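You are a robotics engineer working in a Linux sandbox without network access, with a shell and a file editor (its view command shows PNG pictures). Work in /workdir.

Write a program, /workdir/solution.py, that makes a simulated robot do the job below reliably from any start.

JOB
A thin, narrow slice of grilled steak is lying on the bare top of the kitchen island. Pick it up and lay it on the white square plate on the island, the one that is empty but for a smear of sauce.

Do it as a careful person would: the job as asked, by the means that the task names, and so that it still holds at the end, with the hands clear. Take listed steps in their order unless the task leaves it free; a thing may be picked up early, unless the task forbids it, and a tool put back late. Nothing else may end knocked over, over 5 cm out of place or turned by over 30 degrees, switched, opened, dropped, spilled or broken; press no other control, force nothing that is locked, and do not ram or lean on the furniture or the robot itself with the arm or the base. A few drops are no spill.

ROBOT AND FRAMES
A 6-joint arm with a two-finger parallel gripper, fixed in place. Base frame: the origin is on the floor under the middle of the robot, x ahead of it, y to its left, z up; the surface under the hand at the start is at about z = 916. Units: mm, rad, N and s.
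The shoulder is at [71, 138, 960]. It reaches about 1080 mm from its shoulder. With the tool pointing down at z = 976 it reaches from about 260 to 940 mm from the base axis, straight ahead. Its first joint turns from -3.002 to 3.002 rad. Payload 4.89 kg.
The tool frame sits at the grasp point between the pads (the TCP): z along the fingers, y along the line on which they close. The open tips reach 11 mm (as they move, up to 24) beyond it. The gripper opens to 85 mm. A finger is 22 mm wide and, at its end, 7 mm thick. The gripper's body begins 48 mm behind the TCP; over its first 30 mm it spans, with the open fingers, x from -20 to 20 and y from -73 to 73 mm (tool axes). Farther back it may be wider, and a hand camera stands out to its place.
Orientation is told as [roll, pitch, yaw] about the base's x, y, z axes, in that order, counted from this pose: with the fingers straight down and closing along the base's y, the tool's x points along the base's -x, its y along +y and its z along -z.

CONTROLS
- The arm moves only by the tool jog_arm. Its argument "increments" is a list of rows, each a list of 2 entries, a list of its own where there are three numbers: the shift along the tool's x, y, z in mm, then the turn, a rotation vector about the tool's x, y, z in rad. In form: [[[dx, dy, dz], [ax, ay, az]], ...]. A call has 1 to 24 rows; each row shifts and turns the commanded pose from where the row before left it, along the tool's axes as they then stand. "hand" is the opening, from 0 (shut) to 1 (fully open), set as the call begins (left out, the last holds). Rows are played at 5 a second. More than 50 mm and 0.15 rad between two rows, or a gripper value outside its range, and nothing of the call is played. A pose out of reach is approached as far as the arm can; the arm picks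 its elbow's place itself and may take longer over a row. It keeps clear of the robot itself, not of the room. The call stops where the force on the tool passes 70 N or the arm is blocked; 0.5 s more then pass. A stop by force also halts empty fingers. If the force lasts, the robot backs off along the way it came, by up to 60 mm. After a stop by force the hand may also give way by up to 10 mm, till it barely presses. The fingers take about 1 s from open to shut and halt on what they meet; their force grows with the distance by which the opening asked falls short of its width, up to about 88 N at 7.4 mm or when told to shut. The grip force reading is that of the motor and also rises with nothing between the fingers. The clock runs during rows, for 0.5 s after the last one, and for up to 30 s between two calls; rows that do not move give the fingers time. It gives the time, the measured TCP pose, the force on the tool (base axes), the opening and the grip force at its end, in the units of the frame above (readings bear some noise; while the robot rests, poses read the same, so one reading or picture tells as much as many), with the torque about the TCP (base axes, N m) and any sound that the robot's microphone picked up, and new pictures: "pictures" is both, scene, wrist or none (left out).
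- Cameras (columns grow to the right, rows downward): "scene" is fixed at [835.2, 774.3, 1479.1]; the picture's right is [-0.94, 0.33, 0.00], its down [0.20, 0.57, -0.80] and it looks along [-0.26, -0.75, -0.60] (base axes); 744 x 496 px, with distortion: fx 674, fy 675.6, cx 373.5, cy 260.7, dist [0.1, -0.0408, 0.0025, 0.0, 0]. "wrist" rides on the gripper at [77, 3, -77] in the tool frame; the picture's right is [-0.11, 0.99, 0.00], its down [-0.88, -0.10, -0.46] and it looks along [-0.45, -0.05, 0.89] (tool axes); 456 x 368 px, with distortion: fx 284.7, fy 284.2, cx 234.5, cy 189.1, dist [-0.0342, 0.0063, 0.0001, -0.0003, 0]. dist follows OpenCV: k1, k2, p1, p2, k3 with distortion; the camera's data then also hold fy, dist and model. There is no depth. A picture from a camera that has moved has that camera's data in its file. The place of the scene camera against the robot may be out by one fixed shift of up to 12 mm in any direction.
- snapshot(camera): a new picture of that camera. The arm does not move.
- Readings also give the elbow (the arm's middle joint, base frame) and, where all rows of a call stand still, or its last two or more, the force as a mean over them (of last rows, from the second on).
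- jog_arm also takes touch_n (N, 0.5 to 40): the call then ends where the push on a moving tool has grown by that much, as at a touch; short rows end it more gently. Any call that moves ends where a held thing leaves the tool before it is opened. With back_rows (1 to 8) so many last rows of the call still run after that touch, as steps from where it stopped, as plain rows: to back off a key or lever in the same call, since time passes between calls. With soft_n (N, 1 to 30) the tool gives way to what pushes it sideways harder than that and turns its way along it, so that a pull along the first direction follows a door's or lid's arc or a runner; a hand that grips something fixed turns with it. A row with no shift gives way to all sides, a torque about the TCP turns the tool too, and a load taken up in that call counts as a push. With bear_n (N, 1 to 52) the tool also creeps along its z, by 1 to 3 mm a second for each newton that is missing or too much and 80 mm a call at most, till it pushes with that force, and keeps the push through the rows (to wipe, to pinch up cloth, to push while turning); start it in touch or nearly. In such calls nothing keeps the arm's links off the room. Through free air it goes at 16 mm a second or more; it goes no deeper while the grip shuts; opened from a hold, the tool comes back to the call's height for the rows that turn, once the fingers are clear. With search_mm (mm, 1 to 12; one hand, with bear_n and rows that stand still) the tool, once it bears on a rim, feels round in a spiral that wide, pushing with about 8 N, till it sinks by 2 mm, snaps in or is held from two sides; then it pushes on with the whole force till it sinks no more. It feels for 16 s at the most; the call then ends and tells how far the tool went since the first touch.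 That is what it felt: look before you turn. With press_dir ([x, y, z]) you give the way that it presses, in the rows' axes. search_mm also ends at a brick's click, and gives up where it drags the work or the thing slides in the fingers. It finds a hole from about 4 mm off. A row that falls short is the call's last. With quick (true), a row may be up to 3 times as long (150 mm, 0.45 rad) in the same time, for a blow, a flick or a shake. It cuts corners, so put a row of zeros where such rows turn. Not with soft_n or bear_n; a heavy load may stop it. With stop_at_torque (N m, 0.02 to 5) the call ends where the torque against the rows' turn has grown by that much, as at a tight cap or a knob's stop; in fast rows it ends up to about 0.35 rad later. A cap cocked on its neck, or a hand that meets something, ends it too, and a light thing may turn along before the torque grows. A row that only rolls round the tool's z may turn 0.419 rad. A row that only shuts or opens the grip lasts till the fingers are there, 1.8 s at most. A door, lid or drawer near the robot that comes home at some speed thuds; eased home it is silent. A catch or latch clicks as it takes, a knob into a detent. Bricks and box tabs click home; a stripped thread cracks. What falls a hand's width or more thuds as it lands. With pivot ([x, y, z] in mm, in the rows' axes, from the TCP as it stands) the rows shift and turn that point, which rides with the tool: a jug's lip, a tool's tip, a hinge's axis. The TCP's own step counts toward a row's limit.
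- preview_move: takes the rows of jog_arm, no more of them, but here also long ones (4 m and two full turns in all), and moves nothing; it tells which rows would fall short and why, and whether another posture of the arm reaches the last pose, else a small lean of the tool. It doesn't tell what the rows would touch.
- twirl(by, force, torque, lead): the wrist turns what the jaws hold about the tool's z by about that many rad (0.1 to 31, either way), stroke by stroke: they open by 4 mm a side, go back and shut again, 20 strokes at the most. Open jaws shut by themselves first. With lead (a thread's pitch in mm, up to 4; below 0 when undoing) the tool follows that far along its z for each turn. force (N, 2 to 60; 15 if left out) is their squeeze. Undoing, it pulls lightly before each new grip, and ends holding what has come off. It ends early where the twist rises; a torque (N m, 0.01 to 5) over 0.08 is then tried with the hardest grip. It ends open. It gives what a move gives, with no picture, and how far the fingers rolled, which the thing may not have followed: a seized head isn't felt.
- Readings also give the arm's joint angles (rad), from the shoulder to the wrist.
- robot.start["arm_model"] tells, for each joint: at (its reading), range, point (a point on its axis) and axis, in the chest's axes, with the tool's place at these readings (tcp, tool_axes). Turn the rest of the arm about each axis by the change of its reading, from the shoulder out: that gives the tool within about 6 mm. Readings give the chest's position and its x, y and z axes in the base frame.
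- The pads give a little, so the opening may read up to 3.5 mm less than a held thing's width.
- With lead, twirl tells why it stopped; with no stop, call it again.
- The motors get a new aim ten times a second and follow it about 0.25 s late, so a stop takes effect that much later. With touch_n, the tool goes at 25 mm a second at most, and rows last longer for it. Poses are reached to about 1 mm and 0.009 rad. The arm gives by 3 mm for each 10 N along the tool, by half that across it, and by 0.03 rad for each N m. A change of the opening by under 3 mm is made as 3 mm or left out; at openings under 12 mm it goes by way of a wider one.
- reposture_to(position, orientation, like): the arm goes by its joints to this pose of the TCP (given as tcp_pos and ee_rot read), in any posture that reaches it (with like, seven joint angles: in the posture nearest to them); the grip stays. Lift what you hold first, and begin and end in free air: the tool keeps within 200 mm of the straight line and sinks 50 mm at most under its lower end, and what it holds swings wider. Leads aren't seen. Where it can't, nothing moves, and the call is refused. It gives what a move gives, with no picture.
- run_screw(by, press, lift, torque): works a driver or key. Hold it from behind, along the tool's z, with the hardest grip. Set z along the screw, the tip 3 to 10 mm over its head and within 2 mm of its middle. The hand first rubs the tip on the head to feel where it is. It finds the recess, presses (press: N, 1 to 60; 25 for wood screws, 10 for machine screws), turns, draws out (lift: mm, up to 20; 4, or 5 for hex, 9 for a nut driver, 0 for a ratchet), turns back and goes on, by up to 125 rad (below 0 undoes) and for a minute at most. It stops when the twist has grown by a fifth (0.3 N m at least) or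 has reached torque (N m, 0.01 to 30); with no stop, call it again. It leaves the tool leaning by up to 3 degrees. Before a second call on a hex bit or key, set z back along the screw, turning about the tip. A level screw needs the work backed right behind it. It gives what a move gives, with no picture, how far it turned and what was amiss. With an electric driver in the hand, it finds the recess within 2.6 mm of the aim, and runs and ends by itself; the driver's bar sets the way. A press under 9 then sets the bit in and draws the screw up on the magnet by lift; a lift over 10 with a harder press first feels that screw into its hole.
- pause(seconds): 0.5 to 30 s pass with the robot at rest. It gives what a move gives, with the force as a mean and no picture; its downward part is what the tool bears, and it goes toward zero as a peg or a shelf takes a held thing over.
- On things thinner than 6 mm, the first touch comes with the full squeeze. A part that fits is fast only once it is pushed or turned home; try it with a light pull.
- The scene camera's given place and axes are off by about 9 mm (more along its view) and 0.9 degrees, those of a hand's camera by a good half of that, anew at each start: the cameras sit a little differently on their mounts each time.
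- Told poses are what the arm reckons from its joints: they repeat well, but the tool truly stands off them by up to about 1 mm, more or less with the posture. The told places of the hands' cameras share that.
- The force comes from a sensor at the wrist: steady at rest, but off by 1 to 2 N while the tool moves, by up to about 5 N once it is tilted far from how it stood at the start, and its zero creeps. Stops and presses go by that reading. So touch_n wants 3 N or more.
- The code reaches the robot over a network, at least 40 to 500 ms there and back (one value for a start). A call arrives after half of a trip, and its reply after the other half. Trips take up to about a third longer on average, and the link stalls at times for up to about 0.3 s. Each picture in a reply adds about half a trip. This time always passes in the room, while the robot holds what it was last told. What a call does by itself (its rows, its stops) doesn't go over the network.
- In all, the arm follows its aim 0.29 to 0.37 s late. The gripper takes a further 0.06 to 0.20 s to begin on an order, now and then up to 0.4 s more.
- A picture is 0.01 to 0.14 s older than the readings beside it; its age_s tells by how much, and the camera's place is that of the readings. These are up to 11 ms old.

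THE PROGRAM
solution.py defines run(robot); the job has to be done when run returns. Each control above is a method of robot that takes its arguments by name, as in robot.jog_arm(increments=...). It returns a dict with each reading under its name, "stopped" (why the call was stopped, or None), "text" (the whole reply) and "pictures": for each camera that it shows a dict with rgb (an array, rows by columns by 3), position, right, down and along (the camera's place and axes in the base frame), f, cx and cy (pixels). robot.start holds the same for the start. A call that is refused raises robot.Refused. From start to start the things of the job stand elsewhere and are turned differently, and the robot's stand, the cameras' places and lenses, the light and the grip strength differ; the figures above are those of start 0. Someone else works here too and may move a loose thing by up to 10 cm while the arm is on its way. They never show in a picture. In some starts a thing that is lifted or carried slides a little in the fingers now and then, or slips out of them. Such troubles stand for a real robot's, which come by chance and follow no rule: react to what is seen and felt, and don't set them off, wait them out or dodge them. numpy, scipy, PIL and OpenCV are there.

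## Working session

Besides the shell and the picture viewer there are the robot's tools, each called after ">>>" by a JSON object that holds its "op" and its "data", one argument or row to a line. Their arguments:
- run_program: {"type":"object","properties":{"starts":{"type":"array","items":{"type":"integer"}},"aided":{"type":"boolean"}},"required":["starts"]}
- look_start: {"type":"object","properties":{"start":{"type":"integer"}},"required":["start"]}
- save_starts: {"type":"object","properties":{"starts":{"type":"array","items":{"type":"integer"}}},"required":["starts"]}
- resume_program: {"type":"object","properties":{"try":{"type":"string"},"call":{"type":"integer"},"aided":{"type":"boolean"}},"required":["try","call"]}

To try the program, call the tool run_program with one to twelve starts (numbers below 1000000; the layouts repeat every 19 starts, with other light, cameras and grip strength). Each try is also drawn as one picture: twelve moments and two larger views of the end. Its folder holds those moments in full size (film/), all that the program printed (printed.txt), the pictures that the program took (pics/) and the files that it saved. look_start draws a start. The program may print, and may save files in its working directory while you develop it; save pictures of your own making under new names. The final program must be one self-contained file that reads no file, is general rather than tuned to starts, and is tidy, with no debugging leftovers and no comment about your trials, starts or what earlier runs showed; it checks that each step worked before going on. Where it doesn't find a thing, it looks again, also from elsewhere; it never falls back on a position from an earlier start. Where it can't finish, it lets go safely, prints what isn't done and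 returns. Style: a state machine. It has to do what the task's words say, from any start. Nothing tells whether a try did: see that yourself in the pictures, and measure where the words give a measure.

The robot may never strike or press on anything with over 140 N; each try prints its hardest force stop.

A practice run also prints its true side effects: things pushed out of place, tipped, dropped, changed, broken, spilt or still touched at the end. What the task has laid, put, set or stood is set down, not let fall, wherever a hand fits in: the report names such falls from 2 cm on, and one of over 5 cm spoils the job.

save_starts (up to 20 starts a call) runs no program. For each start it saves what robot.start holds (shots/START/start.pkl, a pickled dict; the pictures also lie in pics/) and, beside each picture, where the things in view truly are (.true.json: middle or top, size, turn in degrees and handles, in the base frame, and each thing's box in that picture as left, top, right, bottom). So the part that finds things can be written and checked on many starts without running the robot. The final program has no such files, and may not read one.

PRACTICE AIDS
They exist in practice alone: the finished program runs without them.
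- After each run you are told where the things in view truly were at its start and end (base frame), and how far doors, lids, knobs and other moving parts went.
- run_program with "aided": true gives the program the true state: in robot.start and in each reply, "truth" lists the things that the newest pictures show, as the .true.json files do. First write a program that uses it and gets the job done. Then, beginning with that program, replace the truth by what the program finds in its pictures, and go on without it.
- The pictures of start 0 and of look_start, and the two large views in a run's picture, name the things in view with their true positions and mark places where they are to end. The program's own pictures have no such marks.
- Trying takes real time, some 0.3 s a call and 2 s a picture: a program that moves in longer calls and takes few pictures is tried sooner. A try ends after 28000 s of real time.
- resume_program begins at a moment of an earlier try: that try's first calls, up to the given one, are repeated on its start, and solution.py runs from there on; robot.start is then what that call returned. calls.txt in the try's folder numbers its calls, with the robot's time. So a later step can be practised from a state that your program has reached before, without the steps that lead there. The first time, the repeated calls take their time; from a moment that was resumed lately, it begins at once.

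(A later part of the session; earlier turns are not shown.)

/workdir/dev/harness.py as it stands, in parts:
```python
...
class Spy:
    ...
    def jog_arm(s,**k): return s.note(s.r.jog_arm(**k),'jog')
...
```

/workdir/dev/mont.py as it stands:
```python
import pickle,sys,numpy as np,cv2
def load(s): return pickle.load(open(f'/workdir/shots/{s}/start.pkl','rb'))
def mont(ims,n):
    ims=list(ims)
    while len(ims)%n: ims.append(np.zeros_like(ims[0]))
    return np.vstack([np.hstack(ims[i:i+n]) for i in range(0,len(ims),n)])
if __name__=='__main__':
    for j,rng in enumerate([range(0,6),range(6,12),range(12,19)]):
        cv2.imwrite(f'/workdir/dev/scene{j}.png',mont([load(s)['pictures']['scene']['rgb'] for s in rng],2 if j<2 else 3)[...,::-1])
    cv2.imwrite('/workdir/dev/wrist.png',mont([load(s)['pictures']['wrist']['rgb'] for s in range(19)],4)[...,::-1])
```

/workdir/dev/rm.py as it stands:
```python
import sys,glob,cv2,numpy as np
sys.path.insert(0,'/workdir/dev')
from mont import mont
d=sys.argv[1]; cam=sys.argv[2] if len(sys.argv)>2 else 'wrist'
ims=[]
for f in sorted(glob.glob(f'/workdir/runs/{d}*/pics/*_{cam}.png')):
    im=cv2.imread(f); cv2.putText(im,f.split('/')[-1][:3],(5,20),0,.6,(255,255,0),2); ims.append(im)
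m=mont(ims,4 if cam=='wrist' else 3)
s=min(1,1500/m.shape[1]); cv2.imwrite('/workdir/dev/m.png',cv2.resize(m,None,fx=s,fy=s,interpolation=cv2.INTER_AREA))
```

View /workdir/runs/016_start500007/film.png

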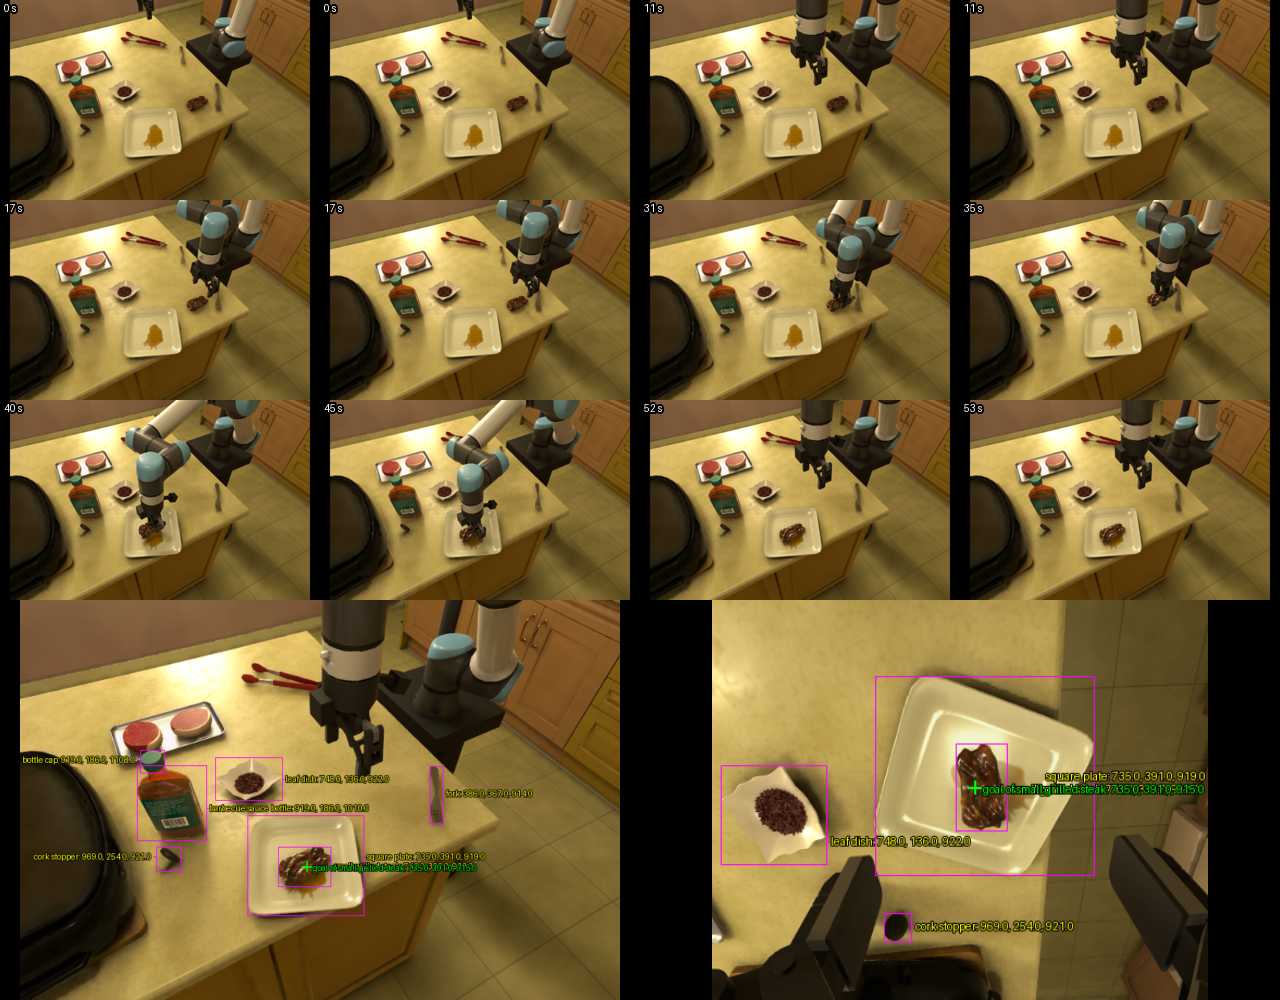

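```bash
cd /workdir && cat runs/017_start987654/calls.txt | cut -c1-260 | head -60; ls runs/017_start987654/pics | head -60; python dev/rm.py 017_start987654 wrist
```

```text
1 0.1 s snapshot
2 6.0 s jog_arm
3 7.5 s jog_arm
4 7.6 s snapshot
5 8.4 s snapshot
6 8.9 s snapshot
7 11.4 s jog_arm
8 11.5 s snapshot
9 13.7 s jog_arm
10 13.7 s snapshot
11 13.9 s snapshot
12 15.3 s jog_arm
13 16.6 s jog_arm
14 20.5 s jog_arm
15 20.6 s snapshot
16 21.6 s jog_arm
17 23.3 s jog_arm
18 24.5 s jog_arm
19 26.2 s jog_arm
20 27.6 s jog_arm
21 27.7 s snapshot
22 28.5 s snapshot
23 30.6 s jog_arm
24 30.7 s snapshot
25 32.7 s jog_arm
26 32.8 s snapshot
27 32.9 s snapshot
28 34.3 s jog_arm
29 35.6 s jog_arm
30 39.5 s jog_arm
31 39.6 s snapshot
32 40.8 s jog_arm
33 42.5 s jog_arm
34 44.6 s jog_arm
35 45.9 s jog_arm
36 47.9 s jog_arm
37 48.0 s snapshot
38 48.1 s snapshot
39 51.1 s jog_arm
40 51.2 s snapshot
41 51.4 s snapshot
42 55.3 s jog_arm
43 57.1 s jog_arm
44 58.9 s jog_arm
45 60.4 s jog_arm
46 62.1 s jog_arm
47 63.3 s jog_arm
48 63.4 s snapshot
49 64.2 s snapshot
50 64.7 s snapshot
000_scene.json
000_scene.png
000_wrist.json
000_wrist.png
001_scene.json
001_scene.png
005_wrist.json
005_wrist.png
006_scene.json
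006_scene.png
007_scene.json
007_scene.png
009_wrist.json
009_wrist.png
011_scene.json
011_scene.png
012_wrist.json
012_wrist.png
017_wrist.json
017_wrist.png
024_wrist.json
024_wrist.png
025_scene.json
025_scene.png
027_wrist.json
027_wrist.png
029_scene.json
029_scene.png
030_wrist.json
030_wrist.png
035_wrist.json
035_wrist.png
042_wrist.json
042_wrist.png
043_scene.json
043_scene.png
045_wrist.json
045_wrist.png
046_scene.json
046_scene.png
055_wrist.json
055_wrist.png
056_scene.json
056_scene.png
057_wrist.json
057_wrist.png
```

View /workdir/runs/017_start987654/film.png

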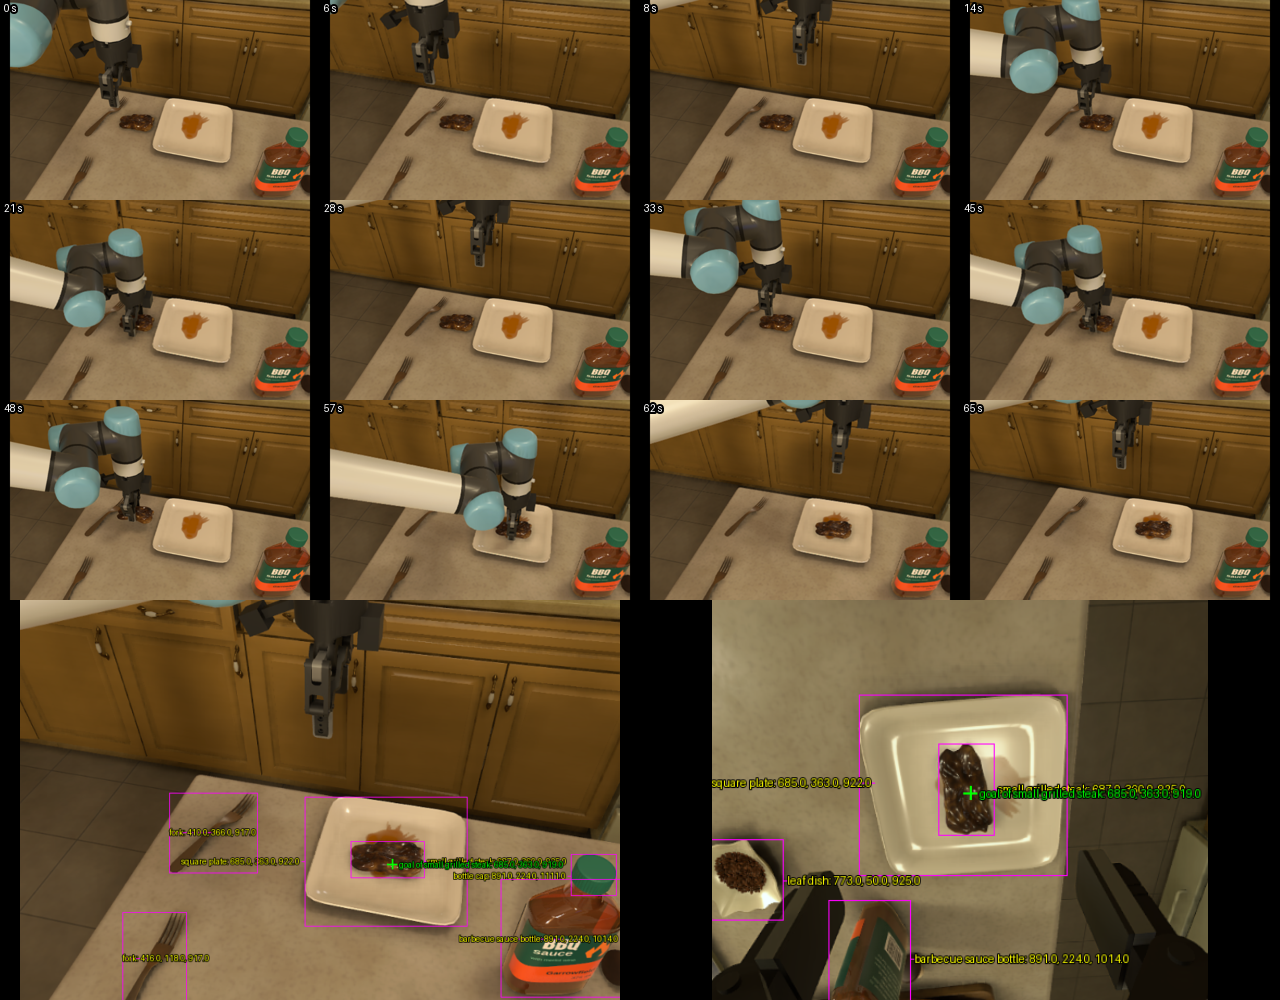

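View /workdir/dev/m.png

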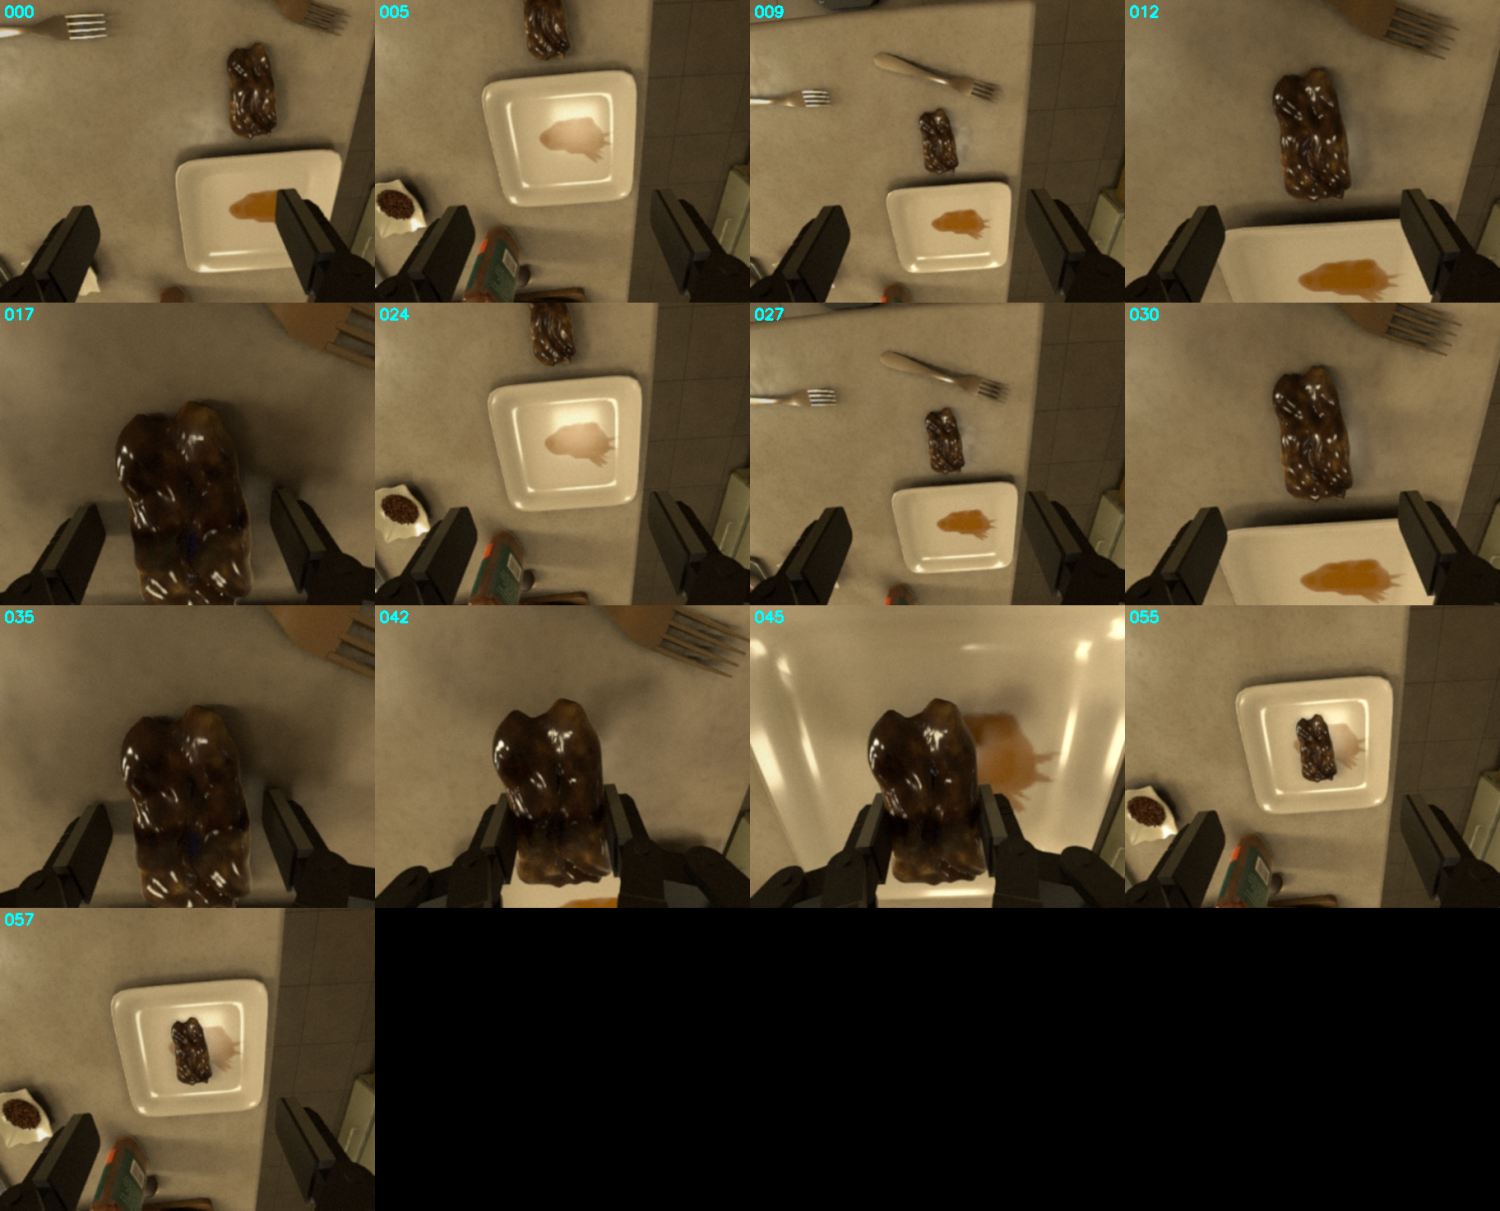

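```bash
cd /workdir && grep -l "held thing left" runs/*/printed.txt; for f in $(grep -l "held thing left" runs/*/printed.txt); do echo $f; grep -B1 "held thing left" $f | cut -c1-120; done | head -80
```

```text
runs/010_start3/printed.txt
runs/012_start17/printed.txt
runs/012_start3/printed.txt
runs/012_start7/printed.txt
runs/013_start14/printed.txt
runs/013_start17/printed.txt
runs/013_start18/printed.txt
runs/013_start2/printed.txt
runs/013_start7/printed.txt
runs/015_start3854/printed.txt
runs/017_start987654/printed.txt
runs/010_start3/printed.txt
FIND_PLATE FIND_SLICE AIM STRADDLE GRIP LIFT CARRY STAGED [603.0, 448.0, 916.0] [739.0, 389.0, 919.0] [386.0, 367.0, 914
FIND_PLATE FIND_SLICE AIM MAKE_ROOM RELEASE FIND_PLATE FIND_SLICE AIM STRADDLE GRIP LIFT CARRY <a move did not finish (s
runs/012_start17/printed.txt
SCENARIO 17 offmid [36]
FIND_PLATE FIND_SLICE AIM STRADDLE GRIP LIFT CARRY <a move did not finish (stopped in row 14: the held thing left the to
runs/012_start3/printed.txt
FIND_PLATE FIND_SLICE AIM STRADDLE GRIP LIFT CARRY STAGED [604.0, 450.0, 916.0] [740.0, 389.0, 919.0] [386.0, 367.0, 914
FIND_PLATE FIND_SLICE AIM MAKE_ROOM RELEASE FIND_PLATE FIND_SLICE AIM STRADDLE GRIP LIFT CARRY <a move did not finish (s
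runs/012_start7/printed.txt
SCENARIO 7 offmid [22]
FIND_PLATE FIND_SLICE AIM STRADDLE GRIP LIFT CARRY <a move did not finish (stopped in row 15: the held thing left the to
runs/013_start14/printed.txt
FIND_PLATE FIND_SLICE AIM STRADDLE GRIP LIFT <the slice does not hang by its middle>
CARRY <a move did not finish (stopped in row 4: the held thing left the tool; the commanded pose is now the measured one
runs/013_start17/printed.txt
FIND_PLATE FIND_SLICE AIM STRADDLE GRIP LIFT <the slice does not hang by its middle>
CARRY <a move did not finish (stopped in row 14: the held thing left the tool; the commanded pose is now the measured on
runs/013_start18/printed.txt
FIND_PLATE FIND_SLICE AIM STRADDLE GRIP LIFT <the slice does not hang by its middle>
CARRY <a move did not finish (stopped in row 10: the held thing left the tool; the commanded pose is now the measured on
runs/013_start2/printed.txt
FIND_PLATE FIND_SLICE AIM STRADDLE GRIP LIFT <the slice does not hang by its middle>
CARRY <a move did not finish (stopped in row 14: the held thing left the tool; the commanded pose is now the measured on
runs/013_start7/printed.txt
SCENARIO 7 offmid [22, 1]
FIND_PLATE FIND_SLICE AIM STRADDLE GRIP <a move did not finish (stopped in row 1: the held thing left the tool; the comm
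runs/015_start3854/printed.txt
SCENARIO 16 lost [10, -70]
FIND_PLATE FIND_SLICE AIM STRADDLE GRIP LIFT CARRY CARRY SET_DOWN RELEASE FIND_PLATE FIND_SLICE AIM STRADDLE GRIP LIFT <
runs/017_start987654/printed.txt
  20.5 s  GRIP
          a move did not finish (stopped in row 1: the held thing left the tool; the commanded pose is now the measured 
```

```bash
cd /workdir && cmp solution.py dev/main.py && cp dev/main.py dev/v4.py && cat > solution.py <<'EOF'
def show(tag, r):
    print(tag, {k: r.get(k) for k in ("t", "tcp_pos", "contact_force", "opening", "finger_force", "stopped")})

def run(robot):
    show("after touch", robot.start)
    r = robot.jog_arm(increments=[[[0, 0, -11.5], [0, 0, 0]]]); show("rise", r)
    r = robot.jog_arm(increments=[[[0, 0, -1.0], [0, 0, 0]]]); show("again", r)
    for rep in range(6):
        r = robot.jog_arm(increments=[[[0, 0, 3.5], [0, 0, 0]]] * 12, touch_n=3.5); show("touch", r)
        r = robot.jog_arm(increments=[[[0, 0, -11.5], [0, 0, 0]]]); show("rise", r)
        r = robot.jog_arm(increments=[[[0, 0, -3 - 0.6 * rep], [0, 0, 0]]])
EOF
```

```text
(no output)
```

>>> {"op": "resume_program", "data": {
  "try": "017_start987654",
  "call": 14
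}}

```text
start 987654: the program ran to its end; ended at 45 s after 20 calls; force stops 0; side effects: none; picture: runs/018_start987654/film.png
truly, at the start (base frame, mm): small grilled steak middle [513.0, 356.0, 919.0]; square plate middle [685.0, 363.0, 922.0], turned -91.0 degrees; fork middle [410.0, 366.0, 917.0], turned 68.0 degrees; fork middle [416.0, 118.0, 917.0], turned 86.0 degrees; bottle cap middle [891.0, 224.0, 1111.0], turned 14.0 degrees; leaf dish middle [773.0, 50.0, 925.0], turned -35.0 degrees; barbecue sauce bottle middle [891.0, 224.0, 1014.0], turned 14.0 degrees
truly, at the end (base frame, mm): small grilled steak middle [513.0, 356.0, 919.0]; square plate middle [685.0, 363.0, 922.0], turned -91.0 degrees; fork middle [410.0, 366.0, 917.0], turned 68.0 degrees; fork middle [416.0, 118.0, 917.0], turned 86.0 degrees; barbecue sauce bottle middle [891.0, 224.0, 1014.0], turned 14.0 degrees; bottle cap middle [891.0, 224.0, 1111.0], turned 14.0 degrees
[0.0, 0.8, 1.2], 'opening': 83.2, 'finger_force': 0.5, 'stopped': "stopped in row 6: the force on the tool changed by as much as was asked; the commanded pose now lies on the row's line, as far along as the tool got"}
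rise {'t': 25.0, 'tcp_pos': [507.9, 353.8, 933.3], 'contact_force': [0.5, 0.4, -1.0], 'opening': 83.2, 'finger_force': 0.0, 'stopped': None}
touch {'t': 27.9, 'tcp_pos': [507.8, 353.8, 921.6], 'contact_force': [0.3, 0.6, 1.3], 'opening': 83.2, 'finger_force': 0.1, 'stopped': "stopped in row 7: the force on the tool changed by as much as was asked; the commanded pose now lies on the row's line, as far along as the tool got"}
rise {'t': 28.8, 'tcp_pos': [507.5, 353.5, 933.2], 'contact_force': [0.4, 0.3, -1.0], 'opening': 83.2, 'finger_force': 0.1, 'stopped': None}
touch {'t': 31.8, 'tcp_pos': [507.7, 353.6, 921.5], 'contact_force': [0.8, 0.9, 0.9], 'opening': 83.2, 'finger_force': 0.5, 'stopped': "stopped in row 7: the force on the tool changed by as much as was asked; the commanded pose now lies on the row's line, as far along as the tool got"}
rise {'t': 32.8, 'tcp_pos': [507.7, 353.6, 932.9], 'contact_force': [0.3, -0.1, 0.2], 'opening': 83.2, 'finger_force': 0.0, 'stopped': None}
touch {'t': 35.6, 'tcp_pos': [507.8, 354.0, 921.8], 'contact_force': [0.3, 0.7, 1.1], 'opening': 83.2, 'finger_force': 0.0, 'stopped': "stopped in row 7: the force on the tool changed by as much as was asked; the commanded pose now lies on the row's line, as far along as the tool got"}
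rise {'t': 36.6, 'tcp_pos': [507.4, 353.4, 933.3], 'contact_force': [-0.1, 0.2, -0.4], 'opening': 83.2, 'finger_force': 0.0, 'stopped': None}
touch {'t': 39.5, 'tcp_pos': [507.6, 353.5, 921.6], 'contact_force': [0.7, 0.8, 1.0], 'opening': 83.2, 'finger_force': 0.1, 'stopped': "stopped in row 7: the force on the tool changed by as much as was asked; the commanded pose now lies on the row's line, as far along as the tool got"}
rise {'t': 40.5, 'tcp_pos': [507.8, 353.4, 933.1], 'contact_force': [0.2, 0.0, -0.7], 'opening': 83.2, 'finger_force': 0.0, 'stopped': None}
touch {'t': 43.4, 'tcp_pos': [507.8, 353.7, 921.7], 'contact_force': [0.5, 1.3, 1.0], 'opening': 83.2, 'finger_force': 0.0, 'stopped': "stopped in row 7: the force on the tool changed by as much as was asked; the commanded pose now lies on the row's line, as far along as the tool got"}
rise {'t': 44.4, 'tcp_pos': [507.8, 353.3, 933.0], 'contact_force': [0.2, 0.7, -0.2], 'opening': 83.2, 'finger_force': 0.0, 'stopped': None}
```

```bash
cd /workdir && cp solution.py dev/probe.py && cp dev/main.py solution.py
```

```text
(no output)
```

```bash
cd /workdir && head -5 runs/018_start987654/printed.txt | cut -c1-250; cmp solution.py dev/main.py && echo restored
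```

```text
after touch {'t': 20.5, 'tcp_pos': [507.8, 353.8, 922.4], 'contact_force': [-0.6, -0.7, 4.9], 'opening': 81.3, 'finger_force': 2.7, 'stopped': "stopped in row 16: the force on the tool changed by as much as was asked; the commanded pose now lies on t
rise {'t': 21.4, 'tcp_pos': [507.7, 353.5, 932.2], 'contact_force': [0.4, -0.1, -0.8], 'opening': 83.2, 'finger_force': 0.0, 'stopped': 'stopped in row 1: the held thing left the tool; the commanded pose is now the measured one'}
again {'t': 22.4, 'tcp_pos': [507.7, 353.5, 933.4], 'contact_force': [0.3, 0.2, -0.5], 'opening': 83.2, 'finger_force': 0.0, 'stopped': None}
touch {'t': 24.1, 'tcp_pos': [507.6, 353.8, 921.7], 'contact_force': [0.0, 0.8, 1.2], 'opening': 83.2, 'finger_force': 0.5, 'stopped': "stopped in row 6: the force on the tool changed by as much as was asked; the commanded pose now lies on the row's 
rise {'t': 25.0, 'tcp_pos': [507.9, 353.8, 933.3], 'contact_force': [0.5, 0.4, -1.0], 'opening': 83.2, 'finger_force': 0.0, 'stopped': None}
restored
```

```bash
cd /workdir && cmp solution.py dev/v4.py && sed -n 15,28p runs/017_start500016/calls.txt; python dev/rm.py 017_start500016 wrist
```

```text
15 26.0 s snapshot
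16 27.3 s jog_arm
17 29.1 s jog_arm
18 30.8 s jog_arm
19 32.4 s jog_arm
20 34.5 s jog_arm
21 36.0 s jog_arm
22 36.2 s snapshot
23 36.6 s snapshot
24 40.9 s jog_arm
25 41.2 s snapshot
26 41.6 s snapshot
27 45.3 s jog_arm
28 47.0 s jog_arm
```

View /workdir/dev/m.png

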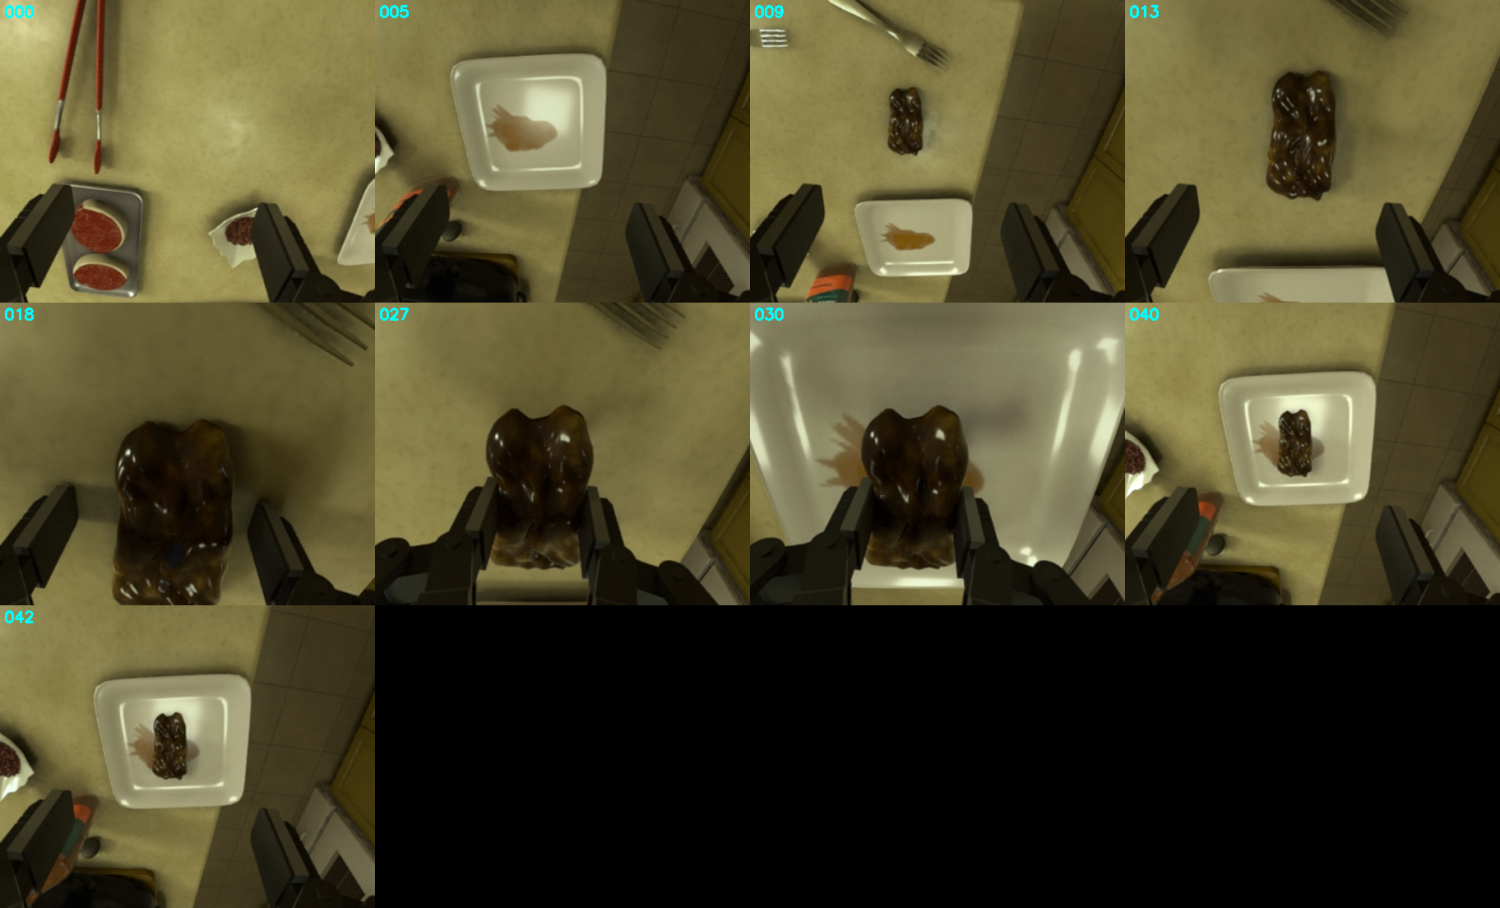

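>>> {"op": "run_program", "data": {
  "starts": [7001,14002,88003,150004,260005,377006,410007,640008,705009,811010,902011,999012]
}}

```text
start 7001: the program ran to its end; ended at 42 s after 33 calls; force stops 0; side effects: none; picture: runs/019_start7001/film.png
truly, at the start (base frame, mm): small grilled steak middle [590.0, 297.0, 928.0]; square plate middle [768.0, 260.0, 931.0], turned -84.0 degrees; fork middle [479.0, 341.0, 925.0], turned 45.0 degrees; fork middle [426.0, -38.0, 925.0], turned 106.0 degrees
truly, at the end (base frame, mm): small grilled steak middle [771.0, 262.0, 934.0]; square plate middle [768.0, 260.0, 931.0], turned -84.0 degrees; bottle cap middle [927.0, 83.0, 1120.0], turned 19.0 degrees; fork middle [479.0, 341.0, 925.0], turned 45.0 degrees; barbecue sauce bottle middle [927.0, 83.0, 1022.0], turned 19.0 degrees; leaf dish middle [778.0, -26.0, 934.0], turned 48.0 degrees
   0.0 s  FIND_PLATE
   6.8 s  FIND_SLICE
  10.7 s  AIM
  12.7 s  STRADDLE
  18.9 s  GRIP
  24.1 s  LIFT
  26.0 s  CARRY
  29.3 s  CARRY
  29.3 s  SET_DOWN
  32.8 s  RELEASE
  37.5 s  FIND_PLATE
  40.5 s  FIND_SLICE
  40.5 s  DONE
Done: the slice lies on the plate and the hand is clear.

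start 14002: the program ran to its end; ended at 57 s after 37 calls; force stops 0; side effects: none; picture: runs/019_start14002/film.png
truly, at the start (base frame, mm): small grilled steak middle [532.0, 284.0, 932.0]; square plate middle [764.0, 287.0, 935.0], turned -175.0 degrees; fork middle [439.0, 267.0, 930.0], turned 139.0 degrees; fork middle [401.0, 56.0, 930.0], turned 51.0 degrees; leaf dish middle [703.0, 4.0, 938.0], turned -51.0 degrees; bottle cap middle [873.0, 124.0, 1124.0], turned -55.0 degrees
truly, at the end (base frame, mm): small grilled steak middle [769.0, 288.0, 938.0]; square plate middle [764.0, 287.0, 935.0], turned -175.0 degrees; bottle cap middle [873.0, 124.0, 1124.0], turned -55.0 degrees; barbecue sauce bottle middle [873.0, 124.0, 1027.0], turned -55.0 degrees; fork middle [439.0, 267.0, 930.0], turned 139.0 degrees; leaf dish middle [703.0, 4.0, 938.0], turned -51.0 degrees; cork stopper middle [991.0, 135.0, 938.0], turned -139.0 degrees; fork middle [401.0, 56.0, 930.0], turned 51.0 degrees
   0.0 s  FIND_PLATE
   8.2 s  FIND_SLICE
  20.9 s  AIM
  23.4 s  STRADDLE
  29.9 s  GRIP
  36.2 s  LIFT
  38.2 s  CARRY
  42.6 s  CARRY
  42.6 s  SET_DOWN
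  47.2 s  RELEASE
  52.0 s  FIND_PLATE
  55.2 s  FIND_SLICE
  55.2 s  DONE
Done: the slice lies on the plate and the hand is clear.

start 88003: the program ran to its end; ended at 55 s after 32 calls; force stops 0; side effects: none; picture: runs/019_start88003/film.png
truly, at the start (base frame, mm): small grilled steak middle [550.0, 358.0, 930.0]; square plate middle [735.0, 397.0, 933.0], turned -163.0 degrees; fork middle [445.0, 387.0, 928.0], turned 66.0 degrees; fork middle [446.0, 71.0, 928.0], turned 147.0 degrees
truly, at the end (base frame, mm): small grilled steak middle [739.0, 392.0, 936.0]; square plate middle [735.0, 397.0, 933.0], turned -163.0 degrees; bottle cap middle [933.0, 223.0, 1122.0], turned -61.0 degrees; fork middle [445.0, 387.0, 928.0], turned 66.0 degrees; barbecue sauce bottle middle [933.0, 223.0, 1025.0], turned -61.0 degrees; leaf dish middle [801.0, 145.0, 936.0], turned -8.0 degrees
   0.0 s  FIND_PLATE
   8.0 s  FIND_SLICE
  13.7 s  AIM
  16.6 s  STRADDLE
  25.1 s  GRIP
  30.6 s  LIFT
  33.0 s  CARRY
  37.8 s  CARRY
  37.8 s  SET_DOWN
  43.2 s  RELEASE
  48.5 s  FIND_PLATE
  52.3 s  FIND_SLICE
  52.3 s  DONE
Done: the slice lies on the plate and the hand is clear.

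start 150004: the program ran to its end; ended at 44 s after 33 calls; force stops 0; side effects: none; picture: runs/019_start150004/film.png
truly, at the start (base frame, mm): small grilled steak middle [532.0, 284.0, 932.0]; square plate middle [764.0, 287.0, 935.0], turned -175.0 degrees; tongs middle [518.0, -207.0, 938.0], turned -7.0 degrees; fork middle [401.0, 56.0, 930.0], turned 51.0 degrees; leaf dish middle [703.0, 4.0, 938.0], turned -51.0 degrees; bottle cap middle [873.0, 123.0, 1124.0], turned -55.0 degrees; raw steak middle [784.0, -240.0, 938.0]
truly, at the end (base frame, mm): small grilled steak middle [768.0, 286.0, 938.0]; square plate middle [764.0, 287.0, 935.0], turned -175.0 degrees; bottle cap middle [873.0, 123.0, 1124.0], turned -55.0 degrees; barbecue sauce bottle middle [873.0, 123.0, 1027.0], turned -55.0 degrees; fork middle [439.0, 267.0, 930.0], turned 139.0 degrees; leaf dish middle [703.0, 4.0, 938.0], turned -51.0 degrees; cork stopper middle [992.0, 135.0, 938.0], turned -139.0 degrees; fork middle [401.0, 56.0, 930.0], turned 51.0 degrees
   0.0 s  FIND_PLATE
   7.6 s  FIND_SLICE
  11.8 s  AIM
  13.8 s  STRADDLE
  19.7 s  GRIP
  25.3 s  LIFT
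  27.2 s  CARRY
  31.1 s  CARRY
  31.1 s  SET_DOWN
  34.8 s  RELEASE
  39.6 s  FIND_PLATE
  42.7 s  FIND_SLICE
  42.7 s  DONE
Done: the slice lies on the plate and the hand is clear.

start 260005: the program ran to its end; ended at 49 s after 34 calls; force stops 0; side effects: none; picture: runs/019_start260005/film.png
truly, at the start (base frame, mm): small grilled steak middle [590.0, 297.0, 928.0]; square plate middle [768.0, 260.0, 931.0], turned -84.0 degrees; fork middle [479.0, 341.0, 925.0], turned 45.0 degrees; fork middle [426.0, -38.0, 925.0], turned 106.0 degrees; leaf dish middle [778.0, -26.0, 934.0], turned 48.0 degrees
truly, at the end (base frame, mm): small grilled steak middle [773.0, 264.0, 934.0]; square plate middle [768.0, 260.0, 931.0], turned -84.0 degrees; bottle cap middle [927.0, 83.0, 1120.0], turned 19.0 degrees; fork middle [479.0, 341.0, 925.0], turned 45.0 degrees; barbecue sauce bottle middle [927.0, 83.0, 1022.0], turned 19.0 degrees; leaf dish middle [778.0, -26.0, 934.0], turned 48.0 degrees; cork stopper middle [1052.0, 156.0, 933.0], turned -138.0 degrees
   0.0 s  FIND_PLATE
   8.2 s  FIND_SLICE
  12.6 s  AIM
  15.1 s  STRADDLE
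  22.1 s  GRIP
  28.1 s  LIFT
  30.2 s  CARRY
  34.0 s  CARRY
  34.0 s  SET_DOWN
  38.6 s  RELEASE
  43.9 s  FIND_PLATE
  47.2 s  FIND_SLICE
  47.2 s  DONE
Done: the slice lies on the plate and the hand is clear.

start 377006: the program ran to its end; ended at 41 s after 32 calls; force stops 0; side effects: none; picture: runs/019_start377006/film.png
truly, at the start (base frame, mm): small grilled steak middle [499.0, 393.0, 930.0]; square plate middle [690.0, 431.0, 933.0], turned 109.0 degrees; fork middle [403.0, 145.0, 927.0], turned 75.0 degrees; fork middle [390.0, 348.0, 927.0], turned 79.0 degrees; tongs middle [595.0, -72.0, 935.0], turned 30.0 degrees
truly, at the end (base frame, mm): small grilled steak middle [691.0, 436.0, 936.0]; square plate middle [690.0, 431.0, 933.0], turned 109.0 degrees; fork middle [390.0, 348.0, 927.0], turned 79.0 degrees; bottle cap middle [897.0, 245.0, 1121.0], turned 29.0 degrees; barbecue sauce bottle middle [897.0, 245.0, 1024.0], turned 29.0 degrees; fork middle [403.0, 145.0, 927.0], turned 75.0 degrees
   0.0 s  FIND_PLATE
   7.1 s  FIND_SLICE
  10.8 s  AIM
  12.8 s  STRADDLE
  18.7 s  GRIP
  23.2 s  LIFT
  25.0 s  CARRY
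  28.5 s  CARRY
  28.5 s  SET_DOWN
  32.5 s  RELEASE
  36.9 s  FIND_PLATE
  39.8 s  FIND_SLICE
  39.8 s  DONE
Done: the slice lies on the plate and the hand is clear.

start 410007: the program ran to its end; ended at 45 s after 33 calls; force stops 0; side effects: none; picture: runs/019_start410007/film.png
truly, at the start (base frame, mm): small grilled steak middle [564.0, 368.0, 924.0]; square plate middle [755.0, 375.0, 927.0], turned 81.0 degrees; tongs middle [642.0, -116.0, 929.0], turned 15.0 degrees; fork middle [438.0, 112.0, 921.0], turned 107.0 degrees; raw steak middle [896.0, -109.0, 929.0]
truly, at the end (base frame, mm): small grilled steak middle [757.0, 371.0, 930.0]; square plate middle [755.0, 375.0, 927.0], turned 81.0 degrees; bottle cap middle [957.0, 200.0, 1116.0], turned -64.0 degrees; fork middle [449.0, 414.0, 921.0], turned 148.0 degrees; barbecue sauce bottle middle [957.0, 200.0, 1018.0], turned -64.0 degrees; leaf dish middle [802.0, 105.0, 930.0], turned -43.0 degrees; fork middle [438.0, 112.0, 921.0], turned 107.0 degrees; cork stopper middle [1042.0, 294.0, 929.0], turned -130.0 degrees
   0.0 s  FIND_PLATE
   8.6 s  FIND_SLICE
  12.6 s  AIM
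  14.8 s  STRADDLE
  21.2 s  GRIP
  26.4 s  LIFT
  28.2 s  CARRY
  31.7 s  CARRY
  31.7 s  SET_DOWN
  35.7 s  RELEASE
  40.5 s  FIND_PLATE
  43.4 s  FIND_SLICE
  43.4 s  DONE
Done: the slice lies on the plate and the hand is clear.

start 640008: the program ran to its end; ended at 60 s after 34 calls; force stops 0; side effects: none; picture: runs/019_start640008/film.png
truly, at the start (base frame, mm): small grilled steak middle [507.0, 361.0, 915.0]; square plate middle [742.0, 396.0, 918.0], turned 99.0 degrees; tongs middle [563.0, -128.0, 921.0], turned -9.0 degrees; fork middle [402.0, 102.0, 913.0], turned 94.0 degrees; leaf dish middle [793.0, 113.0, 921.0], turned -6.0 degrees; bottle cap middle [884.0, 224.0, 1107.0], turned -67.0 degrees; raw steak middle [809.0, -136.0, 921.0]
truly, at the end (base frame, mm): small grilled steak middle [738.0, 404.0, 921.0]; square plate middle [742.0, 396.0, 918.0], turned 99.0 degrees; bottle cap middle [884.0, 224.0, 1107.0], turned -67.0 degrees; barbecue sauce bottle middle [884.0, 224.0, 1010.0], turned -67.0 degrees; leaf dish middle [793.0, 113.0, 921.0], turned -6.0 degrees; cork stopper middle [979.0, 257.0, 921.0], turned -133.0 degrees
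   0.0 s  FIND_PLATE
   8.6 s  FIND_SLICE
  14.2 s  AIM
  16.9 s  STRADDLE
  26.2 s  GRIP
  34.5 s  LIFT
  36.7 s  CARRY
  42.4 s  CARRY
  42.4 s  SET_DOWN
  47.6 s  RELEASE
  53.0 s  FIND_PLATE
  57.3 s  FIND_SLICE
  57.3 s  DONE
Done: the slice lies on the plate and the hand is clear.

start 705009: the program ran to its end; ended at 43 s after 33 calls; force stops 0; side effects: none; picture: runs/019_start705009/film.png
truly, at the start (base frame, mm): small grilled steak middle [550.0, 358.0, 930.0]; square plate middle [735.0, 397.0, 933.0], turned -163.0 degrees; fork middle [445.0, 387.0, 928.0], turned 66.0 degrees; fork middle [446.0, 71.0, 928.0], turned 147.0 degrees
truly, at the end (base frame, mm): small grilled steak middle [736.0, 392.0, 936.0]; square plate middle [735.0, 397.0, 933.0], turned -163.0 degrees; fork middle [445.0, 387.0, 928.0], turned 66.0 degrees; bottle cap middle [933.0, 223.0, 1122.0], turned -61.0 degrees; barbecue sauce bottle middle [933.0, 223.0, 1025.0], turned -61.0 degrees; leaf dish middle [801.0, 145.0, 936.0], turned -8.0 degrees
   0.0 s  FIND_PLATE
   7.3 s  FIND_SLICE
  11.3 s  AIM
  13.2 s  STRADDLE
  19.1 s  GRIP
  25.2 s  LIFT
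  27.1 s  CARRY
  30.4 s  CARRY
  30.4 s  SET_DOWN
  34.3 s  RELEASE
  38.7 s  FIND_PLATE
  41.9 s  FIND_SLICE
  41.9 s  DONE
Done: the slice lies on the plate and the hand is clear.

start 811010: the program ran to its end; ended at 50 s after 33 calls; force stops 0; side effects: none; picture: runs/019_start811010/film.png
truly, at the start (base frame, mm): small grilled steak middle [551.0, 358.0, 930.0]; square plate middle [735.0, 397.0, 933.0], turned -163.0 degrees; fork middle [445.0, 387.0, 928.0], turned 66.0 degrees
truly, at the end (base frame, mm): small grilled steak middle [738.0, 390.0, 936.0]; square plate middle [735.0, 397.0, 933.0], turned -163.0 degrees; bottle cap middle [933.0, 223.0, 1122.0], turned -61.0 degrees; fork middle [445.0, 387.0, 928.0], turned 66.0 degrees; barbecue sauce bottle middle [933.0, 223.0, 1025.0], turned -61.0 degrees; leaf dish middle [801.0, 144.0, 936.0], turned -8.0 degrees
   0.0 s  FIND_PLATE
   8.3 s  FIND_SLICE
  13.0 s  AIM
  15.3 s  STRADDLE
  22.7 s  GRIP
  29.2 s  LIFT
  31.2 s  CARRY
  35.6 s  CARRY
  35.6 s  SET_DOWN
  40.1 s  RELEASE
  45.2 s  FIND_PLATE
  48.5 s  FIND_SLICE
  48.5 s  DONE
Done: the slice lies on the plate and the hand is clear.

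start 902011: the program ran to its end; ended at 48 s after 34 calls; force stops 0; side effects: none; picture: runs/019_start902011/film.png
truly, at the start (base frame, mm): small grilled steak middle [468.0, 392.0, 927.0]; square plate middle [694.0, 423.0, 930.0], turned 90.0 degrees; fork middle [345.0, 386.0, 924.0], turned 79.0 degrees
truly, at the end (base frame, mm): small grilled steak middle [698.0, 427.0, 933.0]; square plate middle [694.0, 423.0, 930.0], turned 90.0 degrees; bottle cap middle [868.0, 317.0, 1119.0], turned -53.0 degrees; barbecue sauce bottle middle [868.0, 317.0, 1021.0], turned -53.0 degrees; fork middle [345.0, 386.0, 924.0], turned 79.0 degrees; leaf dish middle [705.0, 108.0, 933.0], turned 14.0 degrees; cork stopper middle [947.0, 331.0, 932.0], turned -128.0 degrees
   0.0 s  FIND_PLATE
   9.4 s  FIND_SLICE
  13.6 s  AIM
  15.7 s  STRADDLE
  22.2 s  GRIP
  27.9 s  LIFT
  29.8 s  CARRY
  34.0 s  CARRY
  34.0 s  SET_DOWN
  38.2 s  RELEASE
  43.1 s  FIND_PLATE
  46.1 s  FIND_SLICE
  46.1 s  DONE
Done: the slice lies on the plate and the hand is clear.

start 999012: the program ran to its end; ended at 44 s after 33 calls; force stops 0; side effects: none; picture: runs/019_start999012/film.png
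truly, at the start (base frame, mm): small grilled steak middle [555.0, 379.0, 927.0]; square plate middle [714.0, 319.0, 930.0], turned -3.0 degrees; fork middle [427.0, 123.0, 925.0], turned 129.0 degrees; fork middle [441.0, 432.0, 925.0], turned 116.0 degrees; tongs middle [497.0, -161.0, 932.0], turned -56.0 degrees
truly, at the end (base frame, mm): small grilled steak middle [719.0, 316.0, 933.0]; square plate middle [714.0, 319.0, 930.0], turned -3.0 degrees; bottle cap middle [892.0, 213.0, 1119.0], turned -37.0 degrees; barbecue sauce bottle middle [892.0, 213.0, 1021.0], turned -37.0 degrees; fork middle [441.0, 432.0, 925.0], turned 116.0 degrees; leaf dish middle [824.0, 117.0, 933.0], turned 21.0 degrees; fork middle [427.0, 123.0, 925.0], turned 129.0 degrees
   0.0 s  FIND_PLATE
   7.1 s  FIND_SLICE
  11.1 s  AIM
  13.2 s  STRADDLE
  19.4 s  GRIP
  25.1 s  LIFT
  27.1 s  CARRY
  30.4 s  CARRY
  30.4 s  SET_DOWN
  34.4 s  RELEASE
  39.2 s  FIND_PLATE
  42.5 s  FIND_SLICE
  42.5 s  DONE
Done: the slice lies on the plate and the hand is clear.
```

```bash
cd /workdir && python dev/rm.py 019_start14002 wrist && python - <<'EOF'
import glob, cv2, numpy as np
tiles=[]
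for f in sorted(glob.glob('runs/019_*/film.png')):
    im=cv2.imread(f)[600:1000,712:1208]
    im=cv2.resize(im,(372,300))
    cv2.putText(im,f.split('/')[1][9:],(4,18),0,0.6,(255,255,0),2)
    tiles.append(im)
cv2.imwrite('dev/ends.png',np.vstack([np.hstack(tiles[i:i+4]) for i in range(0,12,4)]))
EOF
cmp solution.py dev/v4.py && echo "final file unchanged"; grep -nE "open\(|imwrite|truth|pickle" solution.py
```

```text
final file unchanged
```

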